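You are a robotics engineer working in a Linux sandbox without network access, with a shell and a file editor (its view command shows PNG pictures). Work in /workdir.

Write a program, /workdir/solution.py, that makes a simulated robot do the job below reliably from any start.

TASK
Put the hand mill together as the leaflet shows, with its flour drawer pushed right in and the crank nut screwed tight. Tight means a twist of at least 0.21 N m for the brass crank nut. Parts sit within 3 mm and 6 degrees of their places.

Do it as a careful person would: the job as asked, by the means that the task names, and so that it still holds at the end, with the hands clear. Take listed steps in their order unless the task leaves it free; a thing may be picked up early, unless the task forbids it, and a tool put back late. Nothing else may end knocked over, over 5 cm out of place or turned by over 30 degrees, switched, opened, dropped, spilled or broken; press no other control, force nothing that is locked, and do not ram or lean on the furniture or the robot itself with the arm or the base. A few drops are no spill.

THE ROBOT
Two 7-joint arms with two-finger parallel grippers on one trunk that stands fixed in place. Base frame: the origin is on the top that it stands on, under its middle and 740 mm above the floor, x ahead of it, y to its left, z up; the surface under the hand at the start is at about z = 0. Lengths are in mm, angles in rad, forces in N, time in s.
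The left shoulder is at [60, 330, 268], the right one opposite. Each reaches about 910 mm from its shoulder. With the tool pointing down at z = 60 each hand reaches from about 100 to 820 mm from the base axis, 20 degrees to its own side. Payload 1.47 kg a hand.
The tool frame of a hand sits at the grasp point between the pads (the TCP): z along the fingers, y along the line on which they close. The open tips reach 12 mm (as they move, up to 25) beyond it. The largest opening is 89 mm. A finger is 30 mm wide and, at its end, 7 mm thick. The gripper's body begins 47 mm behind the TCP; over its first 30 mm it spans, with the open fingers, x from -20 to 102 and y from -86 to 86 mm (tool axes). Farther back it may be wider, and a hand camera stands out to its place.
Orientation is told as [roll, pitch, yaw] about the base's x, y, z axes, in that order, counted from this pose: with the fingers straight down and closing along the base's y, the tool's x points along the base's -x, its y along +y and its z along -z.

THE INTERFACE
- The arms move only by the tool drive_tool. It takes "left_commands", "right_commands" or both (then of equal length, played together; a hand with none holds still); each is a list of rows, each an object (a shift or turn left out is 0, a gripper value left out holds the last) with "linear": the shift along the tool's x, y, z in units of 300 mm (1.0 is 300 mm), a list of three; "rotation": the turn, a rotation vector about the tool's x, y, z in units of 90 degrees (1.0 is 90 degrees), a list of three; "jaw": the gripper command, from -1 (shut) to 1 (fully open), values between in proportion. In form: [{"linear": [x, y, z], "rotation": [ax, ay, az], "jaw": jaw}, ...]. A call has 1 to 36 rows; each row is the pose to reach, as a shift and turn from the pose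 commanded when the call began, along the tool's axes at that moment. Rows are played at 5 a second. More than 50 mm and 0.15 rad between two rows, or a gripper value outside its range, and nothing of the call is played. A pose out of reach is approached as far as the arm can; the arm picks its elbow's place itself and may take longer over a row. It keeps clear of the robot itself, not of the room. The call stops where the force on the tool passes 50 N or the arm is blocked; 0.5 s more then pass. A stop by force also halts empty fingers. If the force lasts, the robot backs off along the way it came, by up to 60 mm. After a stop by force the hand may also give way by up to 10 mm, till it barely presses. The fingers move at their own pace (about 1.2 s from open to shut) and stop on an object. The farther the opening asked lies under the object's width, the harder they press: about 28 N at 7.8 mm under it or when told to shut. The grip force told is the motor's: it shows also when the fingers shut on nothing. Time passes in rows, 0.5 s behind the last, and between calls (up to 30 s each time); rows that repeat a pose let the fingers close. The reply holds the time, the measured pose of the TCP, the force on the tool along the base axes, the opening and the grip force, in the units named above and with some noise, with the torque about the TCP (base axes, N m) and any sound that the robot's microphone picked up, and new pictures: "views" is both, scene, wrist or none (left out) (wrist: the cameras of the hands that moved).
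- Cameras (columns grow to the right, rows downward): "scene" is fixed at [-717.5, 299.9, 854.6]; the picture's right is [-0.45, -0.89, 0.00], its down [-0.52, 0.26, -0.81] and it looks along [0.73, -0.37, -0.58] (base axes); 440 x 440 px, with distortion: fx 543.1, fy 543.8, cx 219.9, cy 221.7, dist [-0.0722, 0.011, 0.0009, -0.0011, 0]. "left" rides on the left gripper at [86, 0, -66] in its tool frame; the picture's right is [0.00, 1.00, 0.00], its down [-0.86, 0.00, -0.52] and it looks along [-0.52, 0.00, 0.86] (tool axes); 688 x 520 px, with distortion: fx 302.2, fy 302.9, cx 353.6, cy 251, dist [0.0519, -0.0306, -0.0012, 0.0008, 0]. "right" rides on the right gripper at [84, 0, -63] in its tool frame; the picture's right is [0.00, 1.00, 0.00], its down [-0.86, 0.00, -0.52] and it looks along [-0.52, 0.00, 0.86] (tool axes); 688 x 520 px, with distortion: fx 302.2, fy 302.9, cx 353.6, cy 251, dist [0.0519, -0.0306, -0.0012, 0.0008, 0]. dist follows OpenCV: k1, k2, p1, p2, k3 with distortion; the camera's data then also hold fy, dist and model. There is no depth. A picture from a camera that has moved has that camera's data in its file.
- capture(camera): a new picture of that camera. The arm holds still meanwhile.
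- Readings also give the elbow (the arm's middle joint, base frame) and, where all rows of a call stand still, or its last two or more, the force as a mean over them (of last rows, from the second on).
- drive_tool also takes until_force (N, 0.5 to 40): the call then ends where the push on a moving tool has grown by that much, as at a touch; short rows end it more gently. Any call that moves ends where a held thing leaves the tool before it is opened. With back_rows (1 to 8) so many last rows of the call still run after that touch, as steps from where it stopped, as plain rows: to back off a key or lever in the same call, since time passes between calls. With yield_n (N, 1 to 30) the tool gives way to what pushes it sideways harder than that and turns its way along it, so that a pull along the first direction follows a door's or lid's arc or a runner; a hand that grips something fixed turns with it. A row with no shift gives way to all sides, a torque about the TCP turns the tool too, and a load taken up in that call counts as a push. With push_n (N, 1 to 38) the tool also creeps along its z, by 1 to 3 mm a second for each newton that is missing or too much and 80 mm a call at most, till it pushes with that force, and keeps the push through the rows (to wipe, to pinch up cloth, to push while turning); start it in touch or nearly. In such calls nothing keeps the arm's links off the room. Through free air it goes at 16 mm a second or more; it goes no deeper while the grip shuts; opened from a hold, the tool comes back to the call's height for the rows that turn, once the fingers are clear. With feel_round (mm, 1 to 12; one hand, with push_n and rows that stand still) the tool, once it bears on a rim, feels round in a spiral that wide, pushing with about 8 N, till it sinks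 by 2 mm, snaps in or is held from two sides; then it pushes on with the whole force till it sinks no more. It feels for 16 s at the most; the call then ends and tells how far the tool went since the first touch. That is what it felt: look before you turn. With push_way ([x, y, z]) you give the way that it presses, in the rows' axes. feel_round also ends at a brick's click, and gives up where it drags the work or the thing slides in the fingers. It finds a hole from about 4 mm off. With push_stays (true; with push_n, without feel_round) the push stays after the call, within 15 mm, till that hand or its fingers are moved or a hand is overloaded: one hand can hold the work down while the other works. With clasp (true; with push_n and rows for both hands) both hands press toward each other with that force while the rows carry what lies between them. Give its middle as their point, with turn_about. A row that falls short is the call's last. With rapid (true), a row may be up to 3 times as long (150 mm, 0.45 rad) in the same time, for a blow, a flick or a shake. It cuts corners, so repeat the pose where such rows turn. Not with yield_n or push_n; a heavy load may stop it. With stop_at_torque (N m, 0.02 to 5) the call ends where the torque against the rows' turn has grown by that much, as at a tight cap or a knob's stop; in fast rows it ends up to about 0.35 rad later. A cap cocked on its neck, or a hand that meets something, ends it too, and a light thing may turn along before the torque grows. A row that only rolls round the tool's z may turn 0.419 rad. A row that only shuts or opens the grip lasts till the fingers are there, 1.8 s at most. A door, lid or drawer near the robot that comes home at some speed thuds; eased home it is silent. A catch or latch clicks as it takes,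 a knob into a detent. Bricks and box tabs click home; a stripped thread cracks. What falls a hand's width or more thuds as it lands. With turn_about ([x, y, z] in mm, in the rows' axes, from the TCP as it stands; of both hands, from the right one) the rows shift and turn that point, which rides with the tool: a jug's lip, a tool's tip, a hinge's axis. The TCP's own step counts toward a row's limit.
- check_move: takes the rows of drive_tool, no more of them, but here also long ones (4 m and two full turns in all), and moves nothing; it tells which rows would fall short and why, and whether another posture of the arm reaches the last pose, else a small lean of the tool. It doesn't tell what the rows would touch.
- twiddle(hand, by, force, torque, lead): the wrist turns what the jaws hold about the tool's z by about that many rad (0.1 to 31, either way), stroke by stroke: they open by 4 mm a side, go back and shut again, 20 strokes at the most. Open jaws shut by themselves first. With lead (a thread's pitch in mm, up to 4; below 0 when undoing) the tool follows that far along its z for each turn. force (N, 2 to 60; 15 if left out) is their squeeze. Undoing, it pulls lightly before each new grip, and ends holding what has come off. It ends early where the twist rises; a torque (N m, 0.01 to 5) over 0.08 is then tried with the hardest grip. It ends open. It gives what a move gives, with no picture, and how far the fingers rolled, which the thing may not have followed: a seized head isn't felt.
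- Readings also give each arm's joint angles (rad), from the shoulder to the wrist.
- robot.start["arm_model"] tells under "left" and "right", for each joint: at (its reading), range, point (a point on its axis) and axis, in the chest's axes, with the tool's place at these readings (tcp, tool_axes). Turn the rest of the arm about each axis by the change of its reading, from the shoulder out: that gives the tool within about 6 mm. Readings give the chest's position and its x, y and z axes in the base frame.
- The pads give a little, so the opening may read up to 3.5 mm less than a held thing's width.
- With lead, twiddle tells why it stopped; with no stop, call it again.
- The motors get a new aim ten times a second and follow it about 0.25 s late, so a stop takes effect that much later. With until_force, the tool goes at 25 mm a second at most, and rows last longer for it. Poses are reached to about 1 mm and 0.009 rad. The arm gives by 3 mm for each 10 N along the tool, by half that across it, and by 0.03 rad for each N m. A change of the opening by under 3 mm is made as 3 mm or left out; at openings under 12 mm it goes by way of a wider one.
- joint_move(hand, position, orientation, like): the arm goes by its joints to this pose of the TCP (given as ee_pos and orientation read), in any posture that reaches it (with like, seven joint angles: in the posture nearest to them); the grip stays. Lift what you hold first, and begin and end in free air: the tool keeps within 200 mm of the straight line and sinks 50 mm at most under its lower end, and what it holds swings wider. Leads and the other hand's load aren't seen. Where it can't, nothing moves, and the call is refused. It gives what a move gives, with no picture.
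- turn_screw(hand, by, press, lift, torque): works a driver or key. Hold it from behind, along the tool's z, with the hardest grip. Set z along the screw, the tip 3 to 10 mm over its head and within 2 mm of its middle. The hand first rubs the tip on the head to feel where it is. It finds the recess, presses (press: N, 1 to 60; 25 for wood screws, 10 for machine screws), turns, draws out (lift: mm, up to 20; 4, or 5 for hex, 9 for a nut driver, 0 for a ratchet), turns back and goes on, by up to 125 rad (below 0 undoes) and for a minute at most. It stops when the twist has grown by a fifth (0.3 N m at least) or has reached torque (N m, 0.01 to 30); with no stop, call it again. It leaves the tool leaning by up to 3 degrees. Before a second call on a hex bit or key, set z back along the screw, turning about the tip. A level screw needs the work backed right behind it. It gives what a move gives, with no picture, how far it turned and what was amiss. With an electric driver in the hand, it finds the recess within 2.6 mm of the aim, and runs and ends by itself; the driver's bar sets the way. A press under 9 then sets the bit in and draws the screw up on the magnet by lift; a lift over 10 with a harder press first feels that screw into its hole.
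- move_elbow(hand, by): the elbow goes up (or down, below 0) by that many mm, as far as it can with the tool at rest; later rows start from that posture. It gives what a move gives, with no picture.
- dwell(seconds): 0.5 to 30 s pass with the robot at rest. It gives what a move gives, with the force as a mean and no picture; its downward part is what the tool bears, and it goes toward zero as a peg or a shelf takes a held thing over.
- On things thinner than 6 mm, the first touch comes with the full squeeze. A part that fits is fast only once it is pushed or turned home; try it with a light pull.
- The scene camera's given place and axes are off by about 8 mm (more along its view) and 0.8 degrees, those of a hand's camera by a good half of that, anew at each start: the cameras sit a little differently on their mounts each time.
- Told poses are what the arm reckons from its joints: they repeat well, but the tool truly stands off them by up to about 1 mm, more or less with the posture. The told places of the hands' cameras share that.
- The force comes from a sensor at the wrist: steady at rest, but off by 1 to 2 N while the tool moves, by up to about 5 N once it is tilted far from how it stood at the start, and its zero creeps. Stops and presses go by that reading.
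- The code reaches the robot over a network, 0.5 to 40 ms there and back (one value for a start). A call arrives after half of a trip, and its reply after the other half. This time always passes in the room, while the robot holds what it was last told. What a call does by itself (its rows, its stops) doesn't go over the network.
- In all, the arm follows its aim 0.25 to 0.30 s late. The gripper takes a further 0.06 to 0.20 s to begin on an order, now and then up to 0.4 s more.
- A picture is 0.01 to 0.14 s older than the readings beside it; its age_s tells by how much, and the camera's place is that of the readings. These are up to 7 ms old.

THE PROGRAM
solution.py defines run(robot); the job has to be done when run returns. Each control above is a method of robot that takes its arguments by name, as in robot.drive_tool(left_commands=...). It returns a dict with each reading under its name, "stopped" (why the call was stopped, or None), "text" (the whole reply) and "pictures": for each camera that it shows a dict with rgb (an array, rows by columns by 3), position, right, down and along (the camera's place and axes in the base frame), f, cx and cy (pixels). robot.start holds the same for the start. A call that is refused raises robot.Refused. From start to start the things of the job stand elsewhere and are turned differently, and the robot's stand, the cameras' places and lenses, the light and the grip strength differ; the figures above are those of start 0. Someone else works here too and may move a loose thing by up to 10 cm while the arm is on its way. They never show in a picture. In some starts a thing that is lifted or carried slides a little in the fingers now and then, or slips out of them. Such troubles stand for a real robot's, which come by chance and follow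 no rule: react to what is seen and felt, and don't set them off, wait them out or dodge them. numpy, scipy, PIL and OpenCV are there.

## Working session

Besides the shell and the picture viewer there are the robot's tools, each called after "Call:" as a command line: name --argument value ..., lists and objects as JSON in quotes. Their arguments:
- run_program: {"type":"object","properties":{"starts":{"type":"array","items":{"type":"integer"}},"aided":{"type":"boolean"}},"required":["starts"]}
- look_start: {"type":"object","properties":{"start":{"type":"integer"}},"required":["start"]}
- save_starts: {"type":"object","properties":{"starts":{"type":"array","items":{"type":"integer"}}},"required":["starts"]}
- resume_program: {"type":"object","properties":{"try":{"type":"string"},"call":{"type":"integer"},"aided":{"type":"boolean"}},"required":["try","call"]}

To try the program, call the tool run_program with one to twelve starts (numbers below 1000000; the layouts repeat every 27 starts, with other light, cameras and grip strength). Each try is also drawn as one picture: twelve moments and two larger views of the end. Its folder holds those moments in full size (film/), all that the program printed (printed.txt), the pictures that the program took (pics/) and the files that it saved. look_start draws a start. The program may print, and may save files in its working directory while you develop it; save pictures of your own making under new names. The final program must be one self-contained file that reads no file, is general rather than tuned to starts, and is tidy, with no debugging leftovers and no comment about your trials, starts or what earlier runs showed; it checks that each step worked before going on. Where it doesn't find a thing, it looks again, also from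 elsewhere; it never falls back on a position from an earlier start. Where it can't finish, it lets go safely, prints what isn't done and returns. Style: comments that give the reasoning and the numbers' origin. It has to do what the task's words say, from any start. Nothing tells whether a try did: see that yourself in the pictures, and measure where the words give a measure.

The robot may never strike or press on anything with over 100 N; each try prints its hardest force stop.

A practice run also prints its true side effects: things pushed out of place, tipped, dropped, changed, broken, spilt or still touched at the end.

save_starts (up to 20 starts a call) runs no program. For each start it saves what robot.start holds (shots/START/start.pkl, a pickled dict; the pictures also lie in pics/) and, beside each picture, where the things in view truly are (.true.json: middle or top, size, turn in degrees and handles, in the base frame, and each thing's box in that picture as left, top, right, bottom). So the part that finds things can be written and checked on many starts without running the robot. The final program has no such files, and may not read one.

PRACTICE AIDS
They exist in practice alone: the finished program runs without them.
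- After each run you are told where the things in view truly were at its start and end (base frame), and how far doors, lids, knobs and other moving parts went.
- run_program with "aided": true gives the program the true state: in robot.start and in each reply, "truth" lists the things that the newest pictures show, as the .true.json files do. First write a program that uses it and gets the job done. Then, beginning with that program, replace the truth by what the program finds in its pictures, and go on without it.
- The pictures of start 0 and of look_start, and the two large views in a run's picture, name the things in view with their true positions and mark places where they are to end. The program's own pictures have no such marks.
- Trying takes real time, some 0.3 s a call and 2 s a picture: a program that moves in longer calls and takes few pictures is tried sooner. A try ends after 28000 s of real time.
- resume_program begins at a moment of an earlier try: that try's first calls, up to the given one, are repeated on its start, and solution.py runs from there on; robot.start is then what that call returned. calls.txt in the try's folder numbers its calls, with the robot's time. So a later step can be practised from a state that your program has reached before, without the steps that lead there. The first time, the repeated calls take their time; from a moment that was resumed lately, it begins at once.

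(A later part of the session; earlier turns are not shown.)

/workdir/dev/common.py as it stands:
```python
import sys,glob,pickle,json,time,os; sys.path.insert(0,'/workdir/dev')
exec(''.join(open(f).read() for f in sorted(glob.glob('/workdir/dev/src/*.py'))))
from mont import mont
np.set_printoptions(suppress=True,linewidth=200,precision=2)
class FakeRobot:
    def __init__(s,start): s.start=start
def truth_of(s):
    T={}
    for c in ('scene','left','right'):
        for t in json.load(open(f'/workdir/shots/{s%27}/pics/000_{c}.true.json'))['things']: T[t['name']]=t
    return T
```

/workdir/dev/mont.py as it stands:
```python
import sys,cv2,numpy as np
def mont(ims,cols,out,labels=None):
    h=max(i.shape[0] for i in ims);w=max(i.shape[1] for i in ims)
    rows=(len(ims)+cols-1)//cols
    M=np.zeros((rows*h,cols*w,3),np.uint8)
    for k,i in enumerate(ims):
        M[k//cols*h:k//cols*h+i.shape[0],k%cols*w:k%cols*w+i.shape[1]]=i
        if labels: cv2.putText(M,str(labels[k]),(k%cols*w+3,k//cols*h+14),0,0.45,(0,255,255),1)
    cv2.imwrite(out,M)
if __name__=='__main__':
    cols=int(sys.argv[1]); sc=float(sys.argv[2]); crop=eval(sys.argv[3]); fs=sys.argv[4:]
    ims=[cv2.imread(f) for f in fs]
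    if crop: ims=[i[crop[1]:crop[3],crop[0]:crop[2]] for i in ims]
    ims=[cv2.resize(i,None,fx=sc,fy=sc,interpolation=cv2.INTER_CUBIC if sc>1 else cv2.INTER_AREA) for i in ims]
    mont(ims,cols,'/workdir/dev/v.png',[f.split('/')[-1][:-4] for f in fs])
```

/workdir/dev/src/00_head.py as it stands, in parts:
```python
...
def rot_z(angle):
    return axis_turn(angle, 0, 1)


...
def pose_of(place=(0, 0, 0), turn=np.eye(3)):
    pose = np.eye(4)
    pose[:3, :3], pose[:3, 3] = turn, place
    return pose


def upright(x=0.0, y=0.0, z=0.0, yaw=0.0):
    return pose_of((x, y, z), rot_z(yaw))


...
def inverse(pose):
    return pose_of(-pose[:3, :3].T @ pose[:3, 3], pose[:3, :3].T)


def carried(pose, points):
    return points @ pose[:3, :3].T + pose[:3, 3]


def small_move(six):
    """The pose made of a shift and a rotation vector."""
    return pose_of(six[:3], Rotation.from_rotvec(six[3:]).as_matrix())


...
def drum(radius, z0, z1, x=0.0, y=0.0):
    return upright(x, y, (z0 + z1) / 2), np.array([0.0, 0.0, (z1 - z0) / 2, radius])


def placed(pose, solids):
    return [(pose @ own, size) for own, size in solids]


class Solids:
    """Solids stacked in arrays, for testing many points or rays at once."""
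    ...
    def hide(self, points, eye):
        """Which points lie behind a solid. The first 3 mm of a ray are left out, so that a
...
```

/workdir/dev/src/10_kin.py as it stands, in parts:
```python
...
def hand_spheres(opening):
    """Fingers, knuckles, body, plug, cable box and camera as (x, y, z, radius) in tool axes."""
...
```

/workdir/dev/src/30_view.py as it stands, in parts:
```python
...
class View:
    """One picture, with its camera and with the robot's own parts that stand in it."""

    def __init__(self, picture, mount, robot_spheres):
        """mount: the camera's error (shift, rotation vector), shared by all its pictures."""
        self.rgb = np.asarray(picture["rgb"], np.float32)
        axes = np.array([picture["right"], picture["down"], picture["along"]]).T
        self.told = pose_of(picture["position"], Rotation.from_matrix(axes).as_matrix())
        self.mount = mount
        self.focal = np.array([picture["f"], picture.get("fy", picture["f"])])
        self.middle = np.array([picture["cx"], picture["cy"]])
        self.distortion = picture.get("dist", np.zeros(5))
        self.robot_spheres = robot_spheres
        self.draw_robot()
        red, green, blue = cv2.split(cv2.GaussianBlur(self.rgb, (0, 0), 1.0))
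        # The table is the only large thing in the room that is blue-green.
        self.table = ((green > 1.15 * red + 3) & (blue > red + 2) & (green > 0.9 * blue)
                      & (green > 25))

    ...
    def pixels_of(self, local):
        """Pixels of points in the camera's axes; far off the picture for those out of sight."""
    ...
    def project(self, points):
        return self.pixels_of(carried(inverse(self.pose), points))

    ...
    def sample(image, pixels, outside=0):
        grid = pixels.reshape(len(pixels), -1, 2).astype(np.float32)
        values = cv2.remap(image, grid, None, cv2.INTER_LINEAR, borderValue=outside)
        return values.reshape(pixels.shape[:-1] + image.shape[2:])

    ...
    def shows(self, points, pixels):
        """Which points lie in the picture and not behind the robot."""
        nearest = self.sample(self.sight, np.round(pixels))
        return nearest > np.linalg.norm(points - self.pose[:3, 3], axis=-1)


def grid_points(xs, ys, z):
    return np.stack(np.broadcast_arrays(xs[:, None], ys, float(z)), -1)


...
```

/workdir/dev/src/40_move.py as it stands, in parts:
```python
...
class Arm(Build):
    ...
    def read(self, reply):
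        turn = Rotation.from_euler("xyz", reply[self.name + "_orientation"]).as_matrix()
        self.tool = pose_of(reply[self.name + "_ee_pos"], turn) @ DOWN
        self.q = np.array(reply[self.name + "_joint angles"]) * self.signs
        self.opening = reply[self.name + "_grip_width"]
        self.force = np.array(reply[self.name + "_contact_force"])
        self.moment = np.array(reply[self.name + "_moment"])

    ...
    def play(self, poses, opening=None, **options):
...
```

View /workdir/dev/v.png

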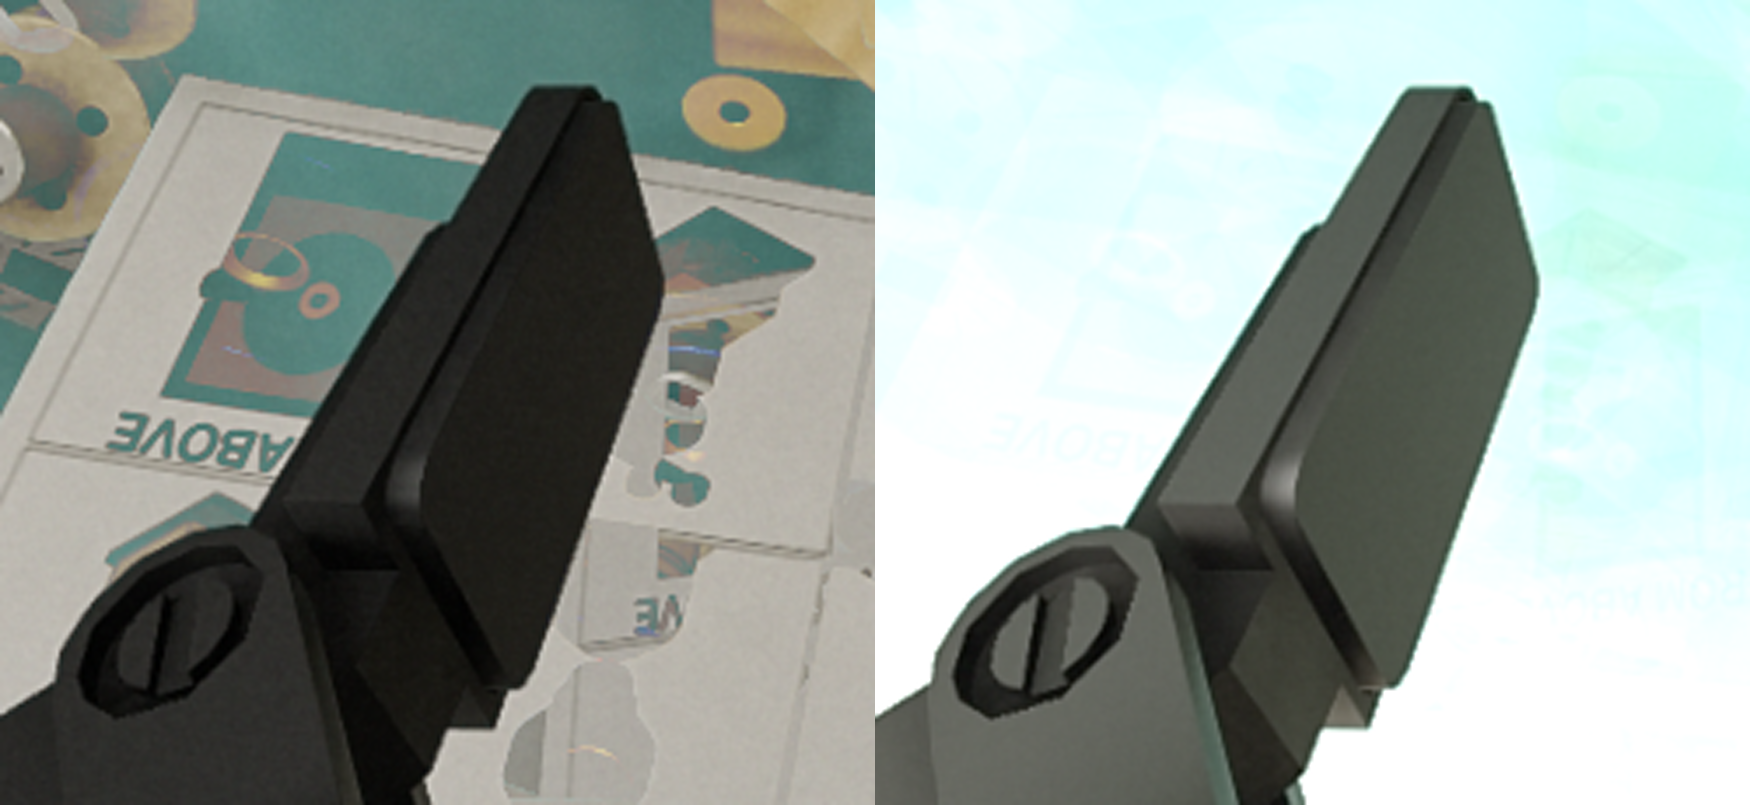

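```bash
cd /workdir; cat > dev/src/20_parts.py <<'E'


# ---------------------------------------------------------------------------------------------
# Describing things
# ---------------------------------------------------------------------------------------------
# An edge is a row of marks: place (3), the way out of the material (3), the way along (3),
# side and step. side: some edges show well only where the wall at them faces away from the camera
# (FAR) or toward it (NEAR). step: 1 where the picture gets brighter going out, -1 darker, 0 either.
ANY, FAR, NEAR = 0, -1, 1


def circle(radius, z, side=ANY, step=0, x=0.0, y=0.0):
    """A negative radius is a hole's."""
    angles = np.linspace(0, 2 * np.pi, 4 * int(3 + abs(radius) / 3), endpoint=False)
    out = rot_z(angles)[..., 0]
    return np.c_[out * abs(radius) + (x, y, z), out * np.sign(radius), rot_z(angles)[..., 1],
                 np.tile([side, step], (len(out), 1))]


def line(start, end, out, side=ANY, step=0):
    length = np.linalg.norm(np.subtract(end, start))
    count = 4 + int(length / 6)
    # The ends are left out: corners are rounded.
    places = np.linspace(start, end, 2 * count + 3)[2:-2:2]
    return np.c_[places, np.tile([*out, *np.subtract(end, start) / length, side, step], (count, 1))]


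def rectangle(x0, x1, y0, y1, z, side=ANY, step=0, hole=False):
    corners = np.array([(x0, y0, z), (x1, y0, z), (x1, y1, z), (x0, y1, z), (x0, y0, z)], float)
    outs = np.array([(0, -1, 0), (1, 0, 0), (0, 1, 0), (-1, 0, 0)]) * (-1 if hole else 1)
    return np.concatenate([line(corners[k], corners[k + 1], outs[k], side, step) for k in range(4)])


def square(width, z, side=ANY, step=0):
    """A negative width is a hole's."""
    half = abs(width) / 2
    return rectangle(-half, half, -half, half, z, side, step, hole=width < 0)


class Thing:
    """Something on the table: its shape, and where it is known to be."""

    def __init__(self, name, solids, edges, patches=(), symmetry=1, margin=2.0):
        """symmetry: how many turns about z look alike; 0 for a round thing."""
        self.name, self.solids, self.patches = name, solids, patches
        self.edges = np.concatenate(edges)
        self.symmetry, self.margin = symmetry, margin
        self.height = max(pose[2, 3] + size[2] for pose, size in solids)
        self.pose = None  # in the base frame, while it stands
        self.in_hand = None  # in the tool's axes, while it is held

    @property
    def held(self):
        return self.in_hand is not None


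def open_fingers():
    """The outline that the open fingers show to their hand's camera, in tool axes."""
    edges = []
    for side in (1, -1):
        pad, back = 44.4 * side, 51.4 * side
        edges += [line((-13, pad, 12), (13, pad, 12), (0, -side, 0), step=1),
                  line((-15, pad, 10), (-15, pad, -26), (0, -side, 0), step=1),
                  line((15, 47 * side, 12), (15, back, 12), (0, 0, 1), step=1),
                  line((15, back, 10), (15, back, -3), (0, side, 0), step=1)]
    fingers = Thing("fingers", [drum(1, 0, 1)], edges)
    fingers.in_hand = np.eye(4)
    return fingers
E
cat > dev/src/32_fit.py <<'E'


# ---------------------------------------------------------------------------------------------
# Measuring: fitting the things' edges to pictures
# ---------------------------------------------------------------------------------------------
# How far a fit may move a thing (standard deviations of shift and rotation vector). The told
# poses are true to about 1 mm, hence the play in z.
STANDING = np.array([50, 50, 0.6, 0.002, 0.002, 1.0])
RIGID = np.array([0.1, 0.1, 0.1, 0.001, 0.001, 0.001])
MOUNT = np.array([6, 6, 6, 0.01, 0.01, 0.01])  # the task's figures for the hands' cameras


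class Sighting:
    """One thing in one picture: which of its edges should show, and where they do."""

    def __init__(self, view, thing, others=()):
        """others: further solids that may stand in the line of sight."""
        self.view, self.thing = view, thing
        pose, eye = self.pose, view.pose[:3, 3]
        points = carried(pose, thing.edges[:, :3])
        to_eye = (eye - points) / np.linalg.norm(eye - points, axis=1, keepdims=True)
        facing = (thing.edges[:, 3:6] @ pose[:3, :3].T * to_eye).sum(1)
        side = thing.edges[:, 9]
        use = (side == ANY) | (side * facing > 0.06)
        use &= view.shows(points, view.project(points))
        if use.any():
            use[use] = ~Solids(placed(pose, thing.solids) + list(others)).hide(points[use], eye)
        self.edges = thing.edges[use]

    @property
    def pose(self):
        return self.view.tool @ self.thing.in_hand if self.thing.held else self.thing.pose

    def expected(self, pose):
        """The marks' pixels, and unit vectors across the edges there."""
        places, out, along = np.split(self.edges[:, :9], 3, axis=1)
        pixels, ahead, outside = self.view.project(
            carried(pose, np.array([places, places + 0.2 * along, places + 0.2 * out])))
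        across = (ahead - pixels)[:, ::-1] * [1, -1]
        across *= np.sign((across * (outside - pixels)).sum(1, keepdims=True))
        return pixels, across / np.maximum(np.linalg.norm(across, axis=1, keepdims=True), 1e-9)

    def contrast(self, pixels, across, offsets):
        """The change of colour per pixel across the edges, at offsets from the marks."""
        places = pixels[:, None] + offsets[:, None] * across[:, None]
        slope = self.view.sample(self.view.smooth, places + 0.5 * across[:, None])
        slope -= self.view.sample(self.view.smooth, places - 0.5 * across[:, None])
        right_way = self.edges[:, 10, None] * slope.sum(-1) >= 0
        return np.sqrt((slope ** 2).mean(-1)) * right_way

    def find(self, reach):
        """Looks for each mark up to reach pixels to either side of where it should be."""
        pixels, self.across = self.expected(self.pose)
        offsets = np.arange(-reach - 0.5, reach + 0.6, 0.5)
        contrast = self.contrast(pixels, self.across, offsets)
        left, middle, right = contrast[:, :-2], contrast[:, 1:-1], contrast[:, 2:]
        peaks = middle * ((middle > left) & (middle >= right))
        best = np.arange(len(peaks)), (peaks * np.exp(-(offsets[1:-1] / reach) ** 2)).argmax(1)
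        between_samples = 0.25 * (left - right)[best] / np.minimum((left + right - 2 * middle)[best], -1e-6)
        self.found = pixels + (offsets[1:-1][best[1]] + between_samples.clip(-0.25, 0.25))[:, None] * self.across
        # The grain alone makes slopes of about 1.5 levels a pixel.
        self.weight = np.clip((peaks[best] - 2) / 6, 0, 1)

    def misses(self):
        """In pixels, and their slopes for small moves of the thing and of the camera."""
        to_camera = inverse(self.view.pose) @ self.pose
        own = self.edges[:, :3]
        local = carried(to_camera, own)
        pixels = self.view.pixels_of(local + np.r_[np.zeros((1, 3)), 0.01 * np.eye(3)][:, None])
        misses = ((pixels - self.found) * self.across).sum(-1)
        slope = (misses[1:] - misses[0]).T / 0.01
        own_slope = slope @ to_camera[:3, :3]
        return (misses[0], np.c_[own_slope, np.cross(own, own_slope)],
                -np.c_[slope, np.cross(local, slope)])

    def agreeing(self):
        """How many marks lie where the pose puts them."""
        return ((np.abs(self.misses()[0]) < 1) & (self.weight > 0.1)).sum()


def fit(sightings, play, reaches=(5, 3, 2), calibrate=False):
    """Moves the things (and, to calibrate, the one camera) till their edges match the pictures.

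    play: for each thing, how far it may move, in its own axes. Gauss-Newton steps, in which marks
    that lie far off count less and less as the reach of the search shrinks.
    """
    sightings = [sighting for sighting in sightings if len(sighting.edges)]
    things = list(dict.fromkeys(sighting.thing for sighting in sightings))
    if not things:
        return 0.0
    mount = sightings[0].view.mount
    stiffness = np.concatenate([MOUNT if calibrate else RIGID * 1e-4]
                               + [play[thing] for thing in things]) ** -2.0
    moved = np.r_[mount * calibrate, np.zeros(6 * len(things))]
    for reach in reaches:
        for sighting in sightings:
            sighting.find(reach)
        for scale in (reach / 2, reach / 3, reach / 4):
            normal, pull = np.diag(stiffness), stiffness * moved
            for sighting in sightings:
                misses, of_thing, of_camera = sighting.misses()
                # Neighbouring marks share their errors, so one counts as if it were 1 px off.
                weight = sighting.weight / (1 + (misses / scale) ** 2) ** 2
                slopes = np.c_[of_camera, of_thing]
                columns = np.r_[0:6, 6 * things.index(sighting.thing) + np.arange(6, 12)]
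                normal[np.ix_(columns, columns)] += slopes.T * weight @ slopes
                pull[columns] += slopes.T * weight @ misses
            step = -np.linalg.solve(normal, pull)
            moved += step
            if calibrate:
                mount += step[:6]
            for thing, six in zip(things, step[6:].reshape(-1, 6)):
                if thing.held:
                    thing.in_hand = thing.in_hand @ small_move(six)
                else:
                    thing.pose = thing.pose @ small_move(six)
    return (sum(sighting.agreeing() for sighting in sightings)
            / sum(len(sighting.edges) for sighting in sightings))
E
python3 - <<'E'
p='/workdir/dev/src/30_view.py'
s=open(p).read()
s=s.replace('''    def __init__(self, picture, mount, robot_spheres):
        """mount: the camera's error (shift, rotation vector), shared by all its pictures."""
        self.rgb = np.asarray(picture["rgb"], np.float32)
''','''    def __init__(self, picture, tool, mount, robot_spheres):
        """mount: the camera's error (shift, rotation vector), shared by all its pictures."""
        self.rgb = np.asarray(picture["rgb"], np.float32)
        self.smooth = cv2.GaussianBlur(self.rgb, (0, 0), 0.7)
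        self.tool = tool
''')
s=s.replace("cv2.split(cv2.GaussianBlur(self.rgb, (0, 0), 1.0))","cv2.split(self.smooth)")
open(p,'w').write(s)
E
cat >> dev/common.py <<'E'
def tool_of(d,n): return pose_of(d[n+'_ee_pos'],Rotation.from_euler('xyz',d[n+'_orientation']).as_matrix())@DOWN
def view_of(d,mounts,n=None,bare=False):
    n=n or list(d['pictures'])[0]
    tool=tool_of(d,n); h=hand_spheres(d[n+'_grip_width'])
    if bare: h=h[:0]
    return View(d['pictures'][n],tool,mounts[n],(carried(tool,h[:,:3]),h[:,3]))
def draw(sightings,scale=3,pad=25,gain=1.0):
    v=sightings[0].view
    px=np.concatenate([s.expected(s.pose)[0] for s in sightings if len(s.edges)] or [np.array([[344,260.]])])
    x0,y0=np.maximum(px.min(0)-pad,0).astype(int); x1,y1=(px.max(0)+pad).astype(int)
    im=np.clip(v.rgb[y0:y1,x0:x1,::-1]*gain,0,255).astype(np.uint8)
    if scale>20: scale=scale/max(im.shape[:2])
    im=cv2.resize(im,None,fx=scale,fy=scale,interpolation=cv2.INTER_CUBIC)
    for s in sightings:
        if not len(s.edges): continue
        p,_=s.expected(s.pose)
        ok=(np.abs(s.misses()[0])<1)&(s.weight>0.1) if hasattr(s,'found') else np.zeros(len(p),bool)
        for q,o in zip(p,ok):
            cv2.circle(im,tuple((((q-[x0,y0]+0.5)*scale-0.5)*16).round().astype(int)),20,(0,255,0) if o else (255,0,255),-1,cv2.LINE_AA,4)
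    return im
def finger_fit(views):
    import copy
    v=copy.copy(views[0]); v.smooth=np.max([w.smooth for w in views],0); v.rgb=v.smooth; v.sight=np.full_like(v.sight,1e4)
    f=open_fingers(); s=Sighting(v,f)
    q=fit([s],{f:RIGID},reaches=(40,25,12,6,3),calibrate=True)
    return s,q
def rectify(v,pose,z,half,res=0.2,cx=0,cy=0,grid=10,gain=1):
    xs=np.arange(-half,half,res)
    P=grid_points(xs+cx,xs+cy,z).transpose(1,0,2)[::-1]
    im=np.clip(v.sample(v.rgb,v.project(carried(pose,P)))[...,::-1]*gain,0,255).astype(np.uint8).copy()
    for g in np.arange(-200,201,grid):
        i=int(round((g-cx+half)/res)); j=len(xs)-1-int(round((g-cy+half)/res))
        for gy in np.arange(-200,201,grid):
            jj=len(xs)-1-int(round((gy-cy+half)/res))
            cv2.circle(im,(i,jj),1,(0,0,255) if g and gy else (255,255,0),-1)
    return im
E
cat > dev/t_d1.py <<'E'
from common import *
fs=sorted(glob.glob('/workdir/runs/006_start4/cap_*.pkl'))
D=[pickle.load(open(f,'rb')) for f in fs]
mounts={'left':np.zeros(6),'right':np.zeros(6)}
V=[view_of(d,mounts) for d in D]
o=[]
for vs in (V[:29],V[29:]):
    s,q=finger_fit(vs[:6]); print(q,vs[0].mount[:3],vs[0].mount[3:]*1000,s.misses()[0]); o.append(draw([s],2,gain=1.5))
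T=truth_of(4)
b=T['hand mill base']; pose=upright(*b['centre'][:2],0,np.radians(b['yaw']))
o2=[rectify(V[4],pose,z,105,0.35) for z in (12,62,68)]+[rectify(V[6],pose,z,105,0.35) for z in (12,62,68)]
mont(o2,3,'/workdir/dev/v.png'); mont(o,2,'/workdir/dev/v2.png')
E
cd dev; python3 t_d1.py
```

```text
0.8928571428571429 [-4.32 -0.26  3.3 ] [-2.45 -6.81 -0.35] [-0.12  0.08  0.05 -0.07 -0.39 -0.38 -0.54 -0.7   0.01  0.27  0.23  0.09 -0.03 -0.42 -0.14 -0.21 -0.47  0.07  0.99  0.95  1.02  0.91 -0.06 -0.27 -0.28 -0.42 -0.2  -0.5  -0.27 -0.26 -0.41 -0.15 -0.43
 -0.16  0.1  -0.19 -0.12 -0.11 -0.2  -0.25 -0.18  0.02 -0.08  0.01  0.22  0.1   1.25  1.25  1.29  1.29 -0.67 -0.63 -0.65 -0.91 -1.01 -1.  ]
0.9285714285714286 [0.17 0.46 3.34] [-3.87 -4.61 -6.66] [ 0.01 -0.21  0.01 -0.   -0.3  -0.3  -0.2  -0.2   0.01 -0.07 -0.17 -0.04  0.04  0.02 -0.07 -0.34 -0.18 -0.16  0.85  0.86  0.92  0.97 -0.73 -0.66 -0.72 -0.84 -0.79 -0.7  -0.26 -0.29 -0.43 -0.22 -0.04
 -0.03 -0.11 -0.05 -0.67  0.02  0.   -0.2  -0.17 -0.17 -0.41 -0.16  0.11  0.18  1.43  1.38  1.35  1.37 -0.6  -0.66 -0.57 -0.71 -0.65 -0.8 ]
```

View /workdir/dev/v.png

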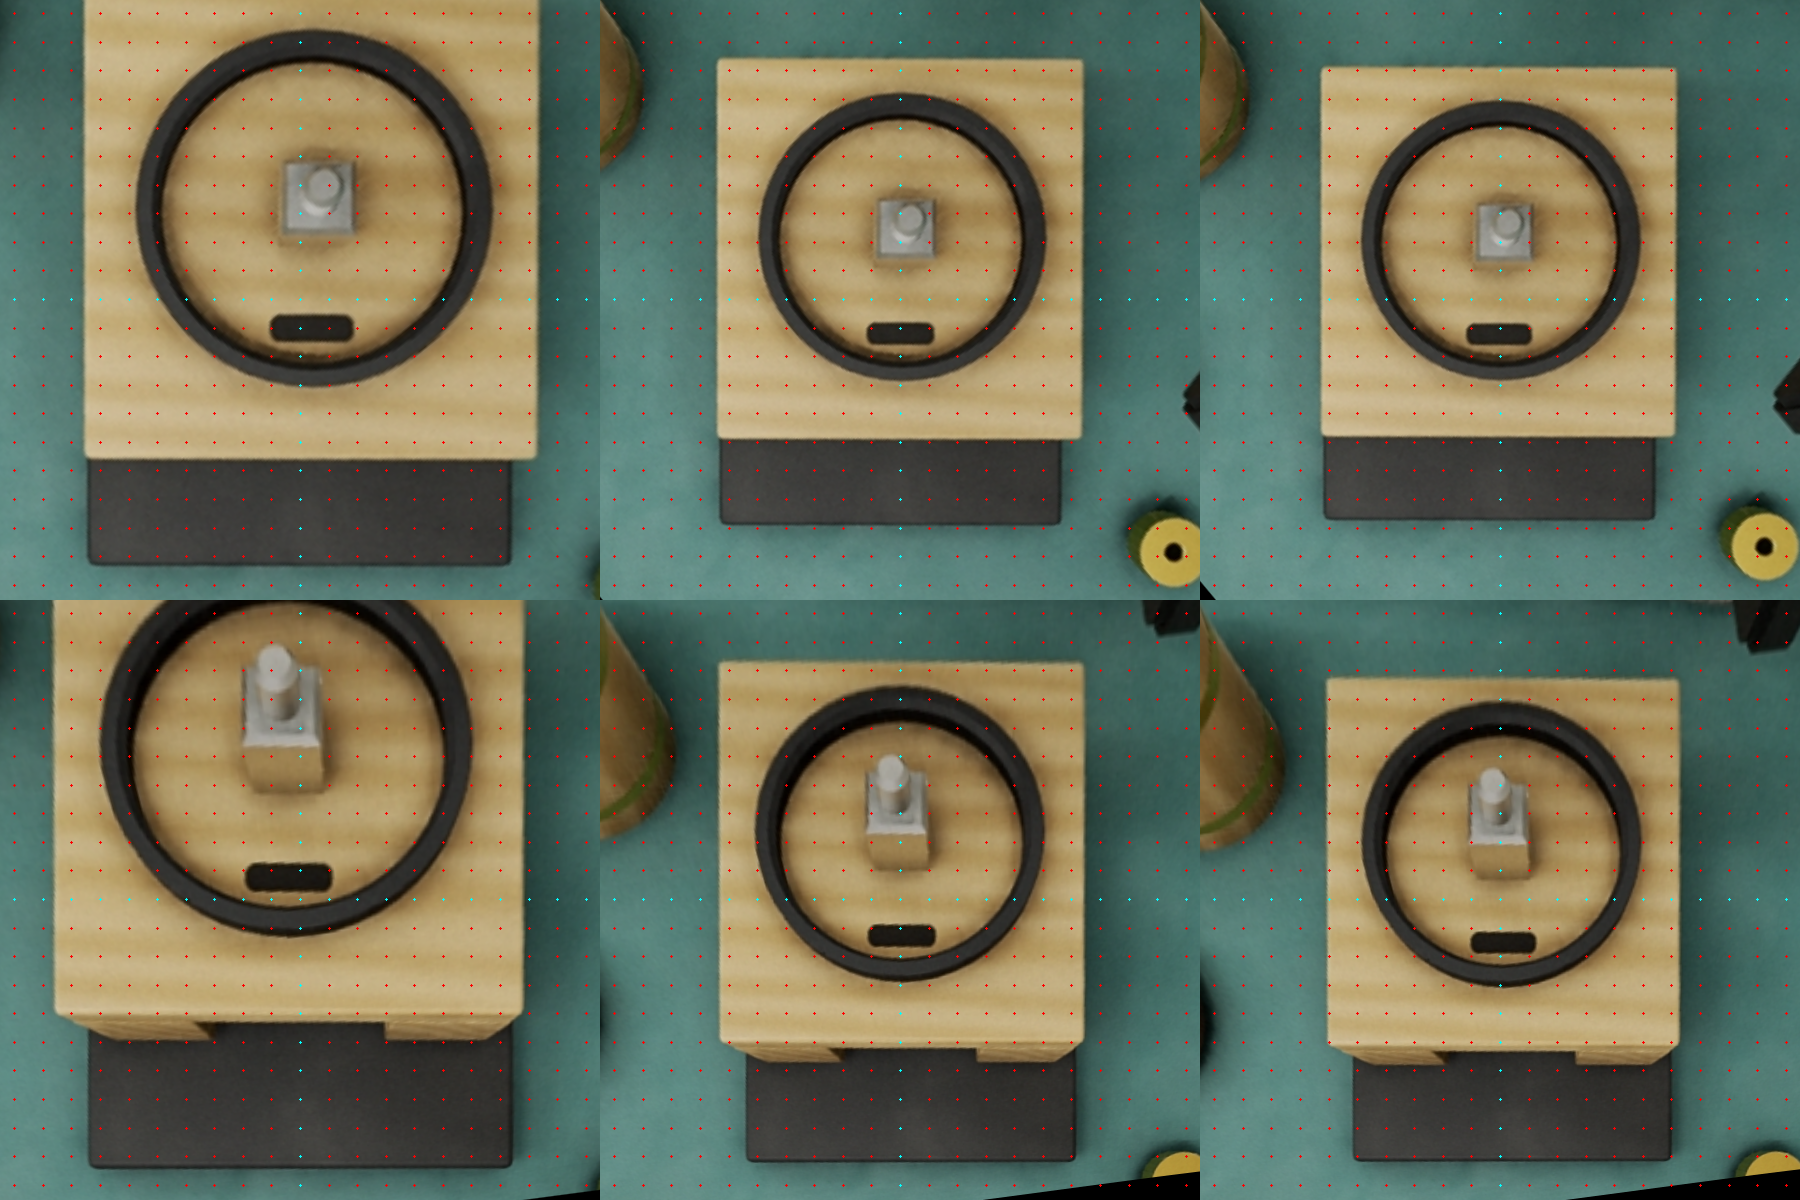

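```bash
cd /workdir; cat > dev/t_d2.py <<'E'
from common import *
fs=sorted(glob.glob('/workdir/runs/006_start4/cap_*.pkl'))
D=[pickle.load(open(f,'rb')) for f in fs]
mounts={'left':np.zeros(6),'right':np.zeros(6)}
V=[view_of(d,mounts) for d in D]
for vs in (V[:29],V[29:]): finger_fit(vs[:6])
T={t['name']:t for d in D for t in d['truth']}
def P(n): b=T[n]; return upright(*b['centre'][:2],0,np.radians(b['yaw']))
def R(i,n,z,half,gain=1): return rectify(V[i],P(n),z,half,half/230,gain=gain)
o=[R(0,'flour drawer',36,60),R(1,'flour drawer',36,60),R(2,'flour drawer',36,60),R(3,'flour drawer',36,60),
R(37,'mill crank',10,90,2),R(38,'mill crank',10,90,2),R(39,'mill crank',10,90,2),R(40,'mill crank',10,90,2),
R(25,'shaft holder',8,60,1.5),R(26,'shaft holder',8,60,1.5),R(25,'shaft holder',40,60,1.5),R(26,'shaft holder',40,60,1.5)]
mont(o,4,'/workdir/dev/v.png')
E
cd dev; python3 t_d2.py
```

```text
(no output)
```

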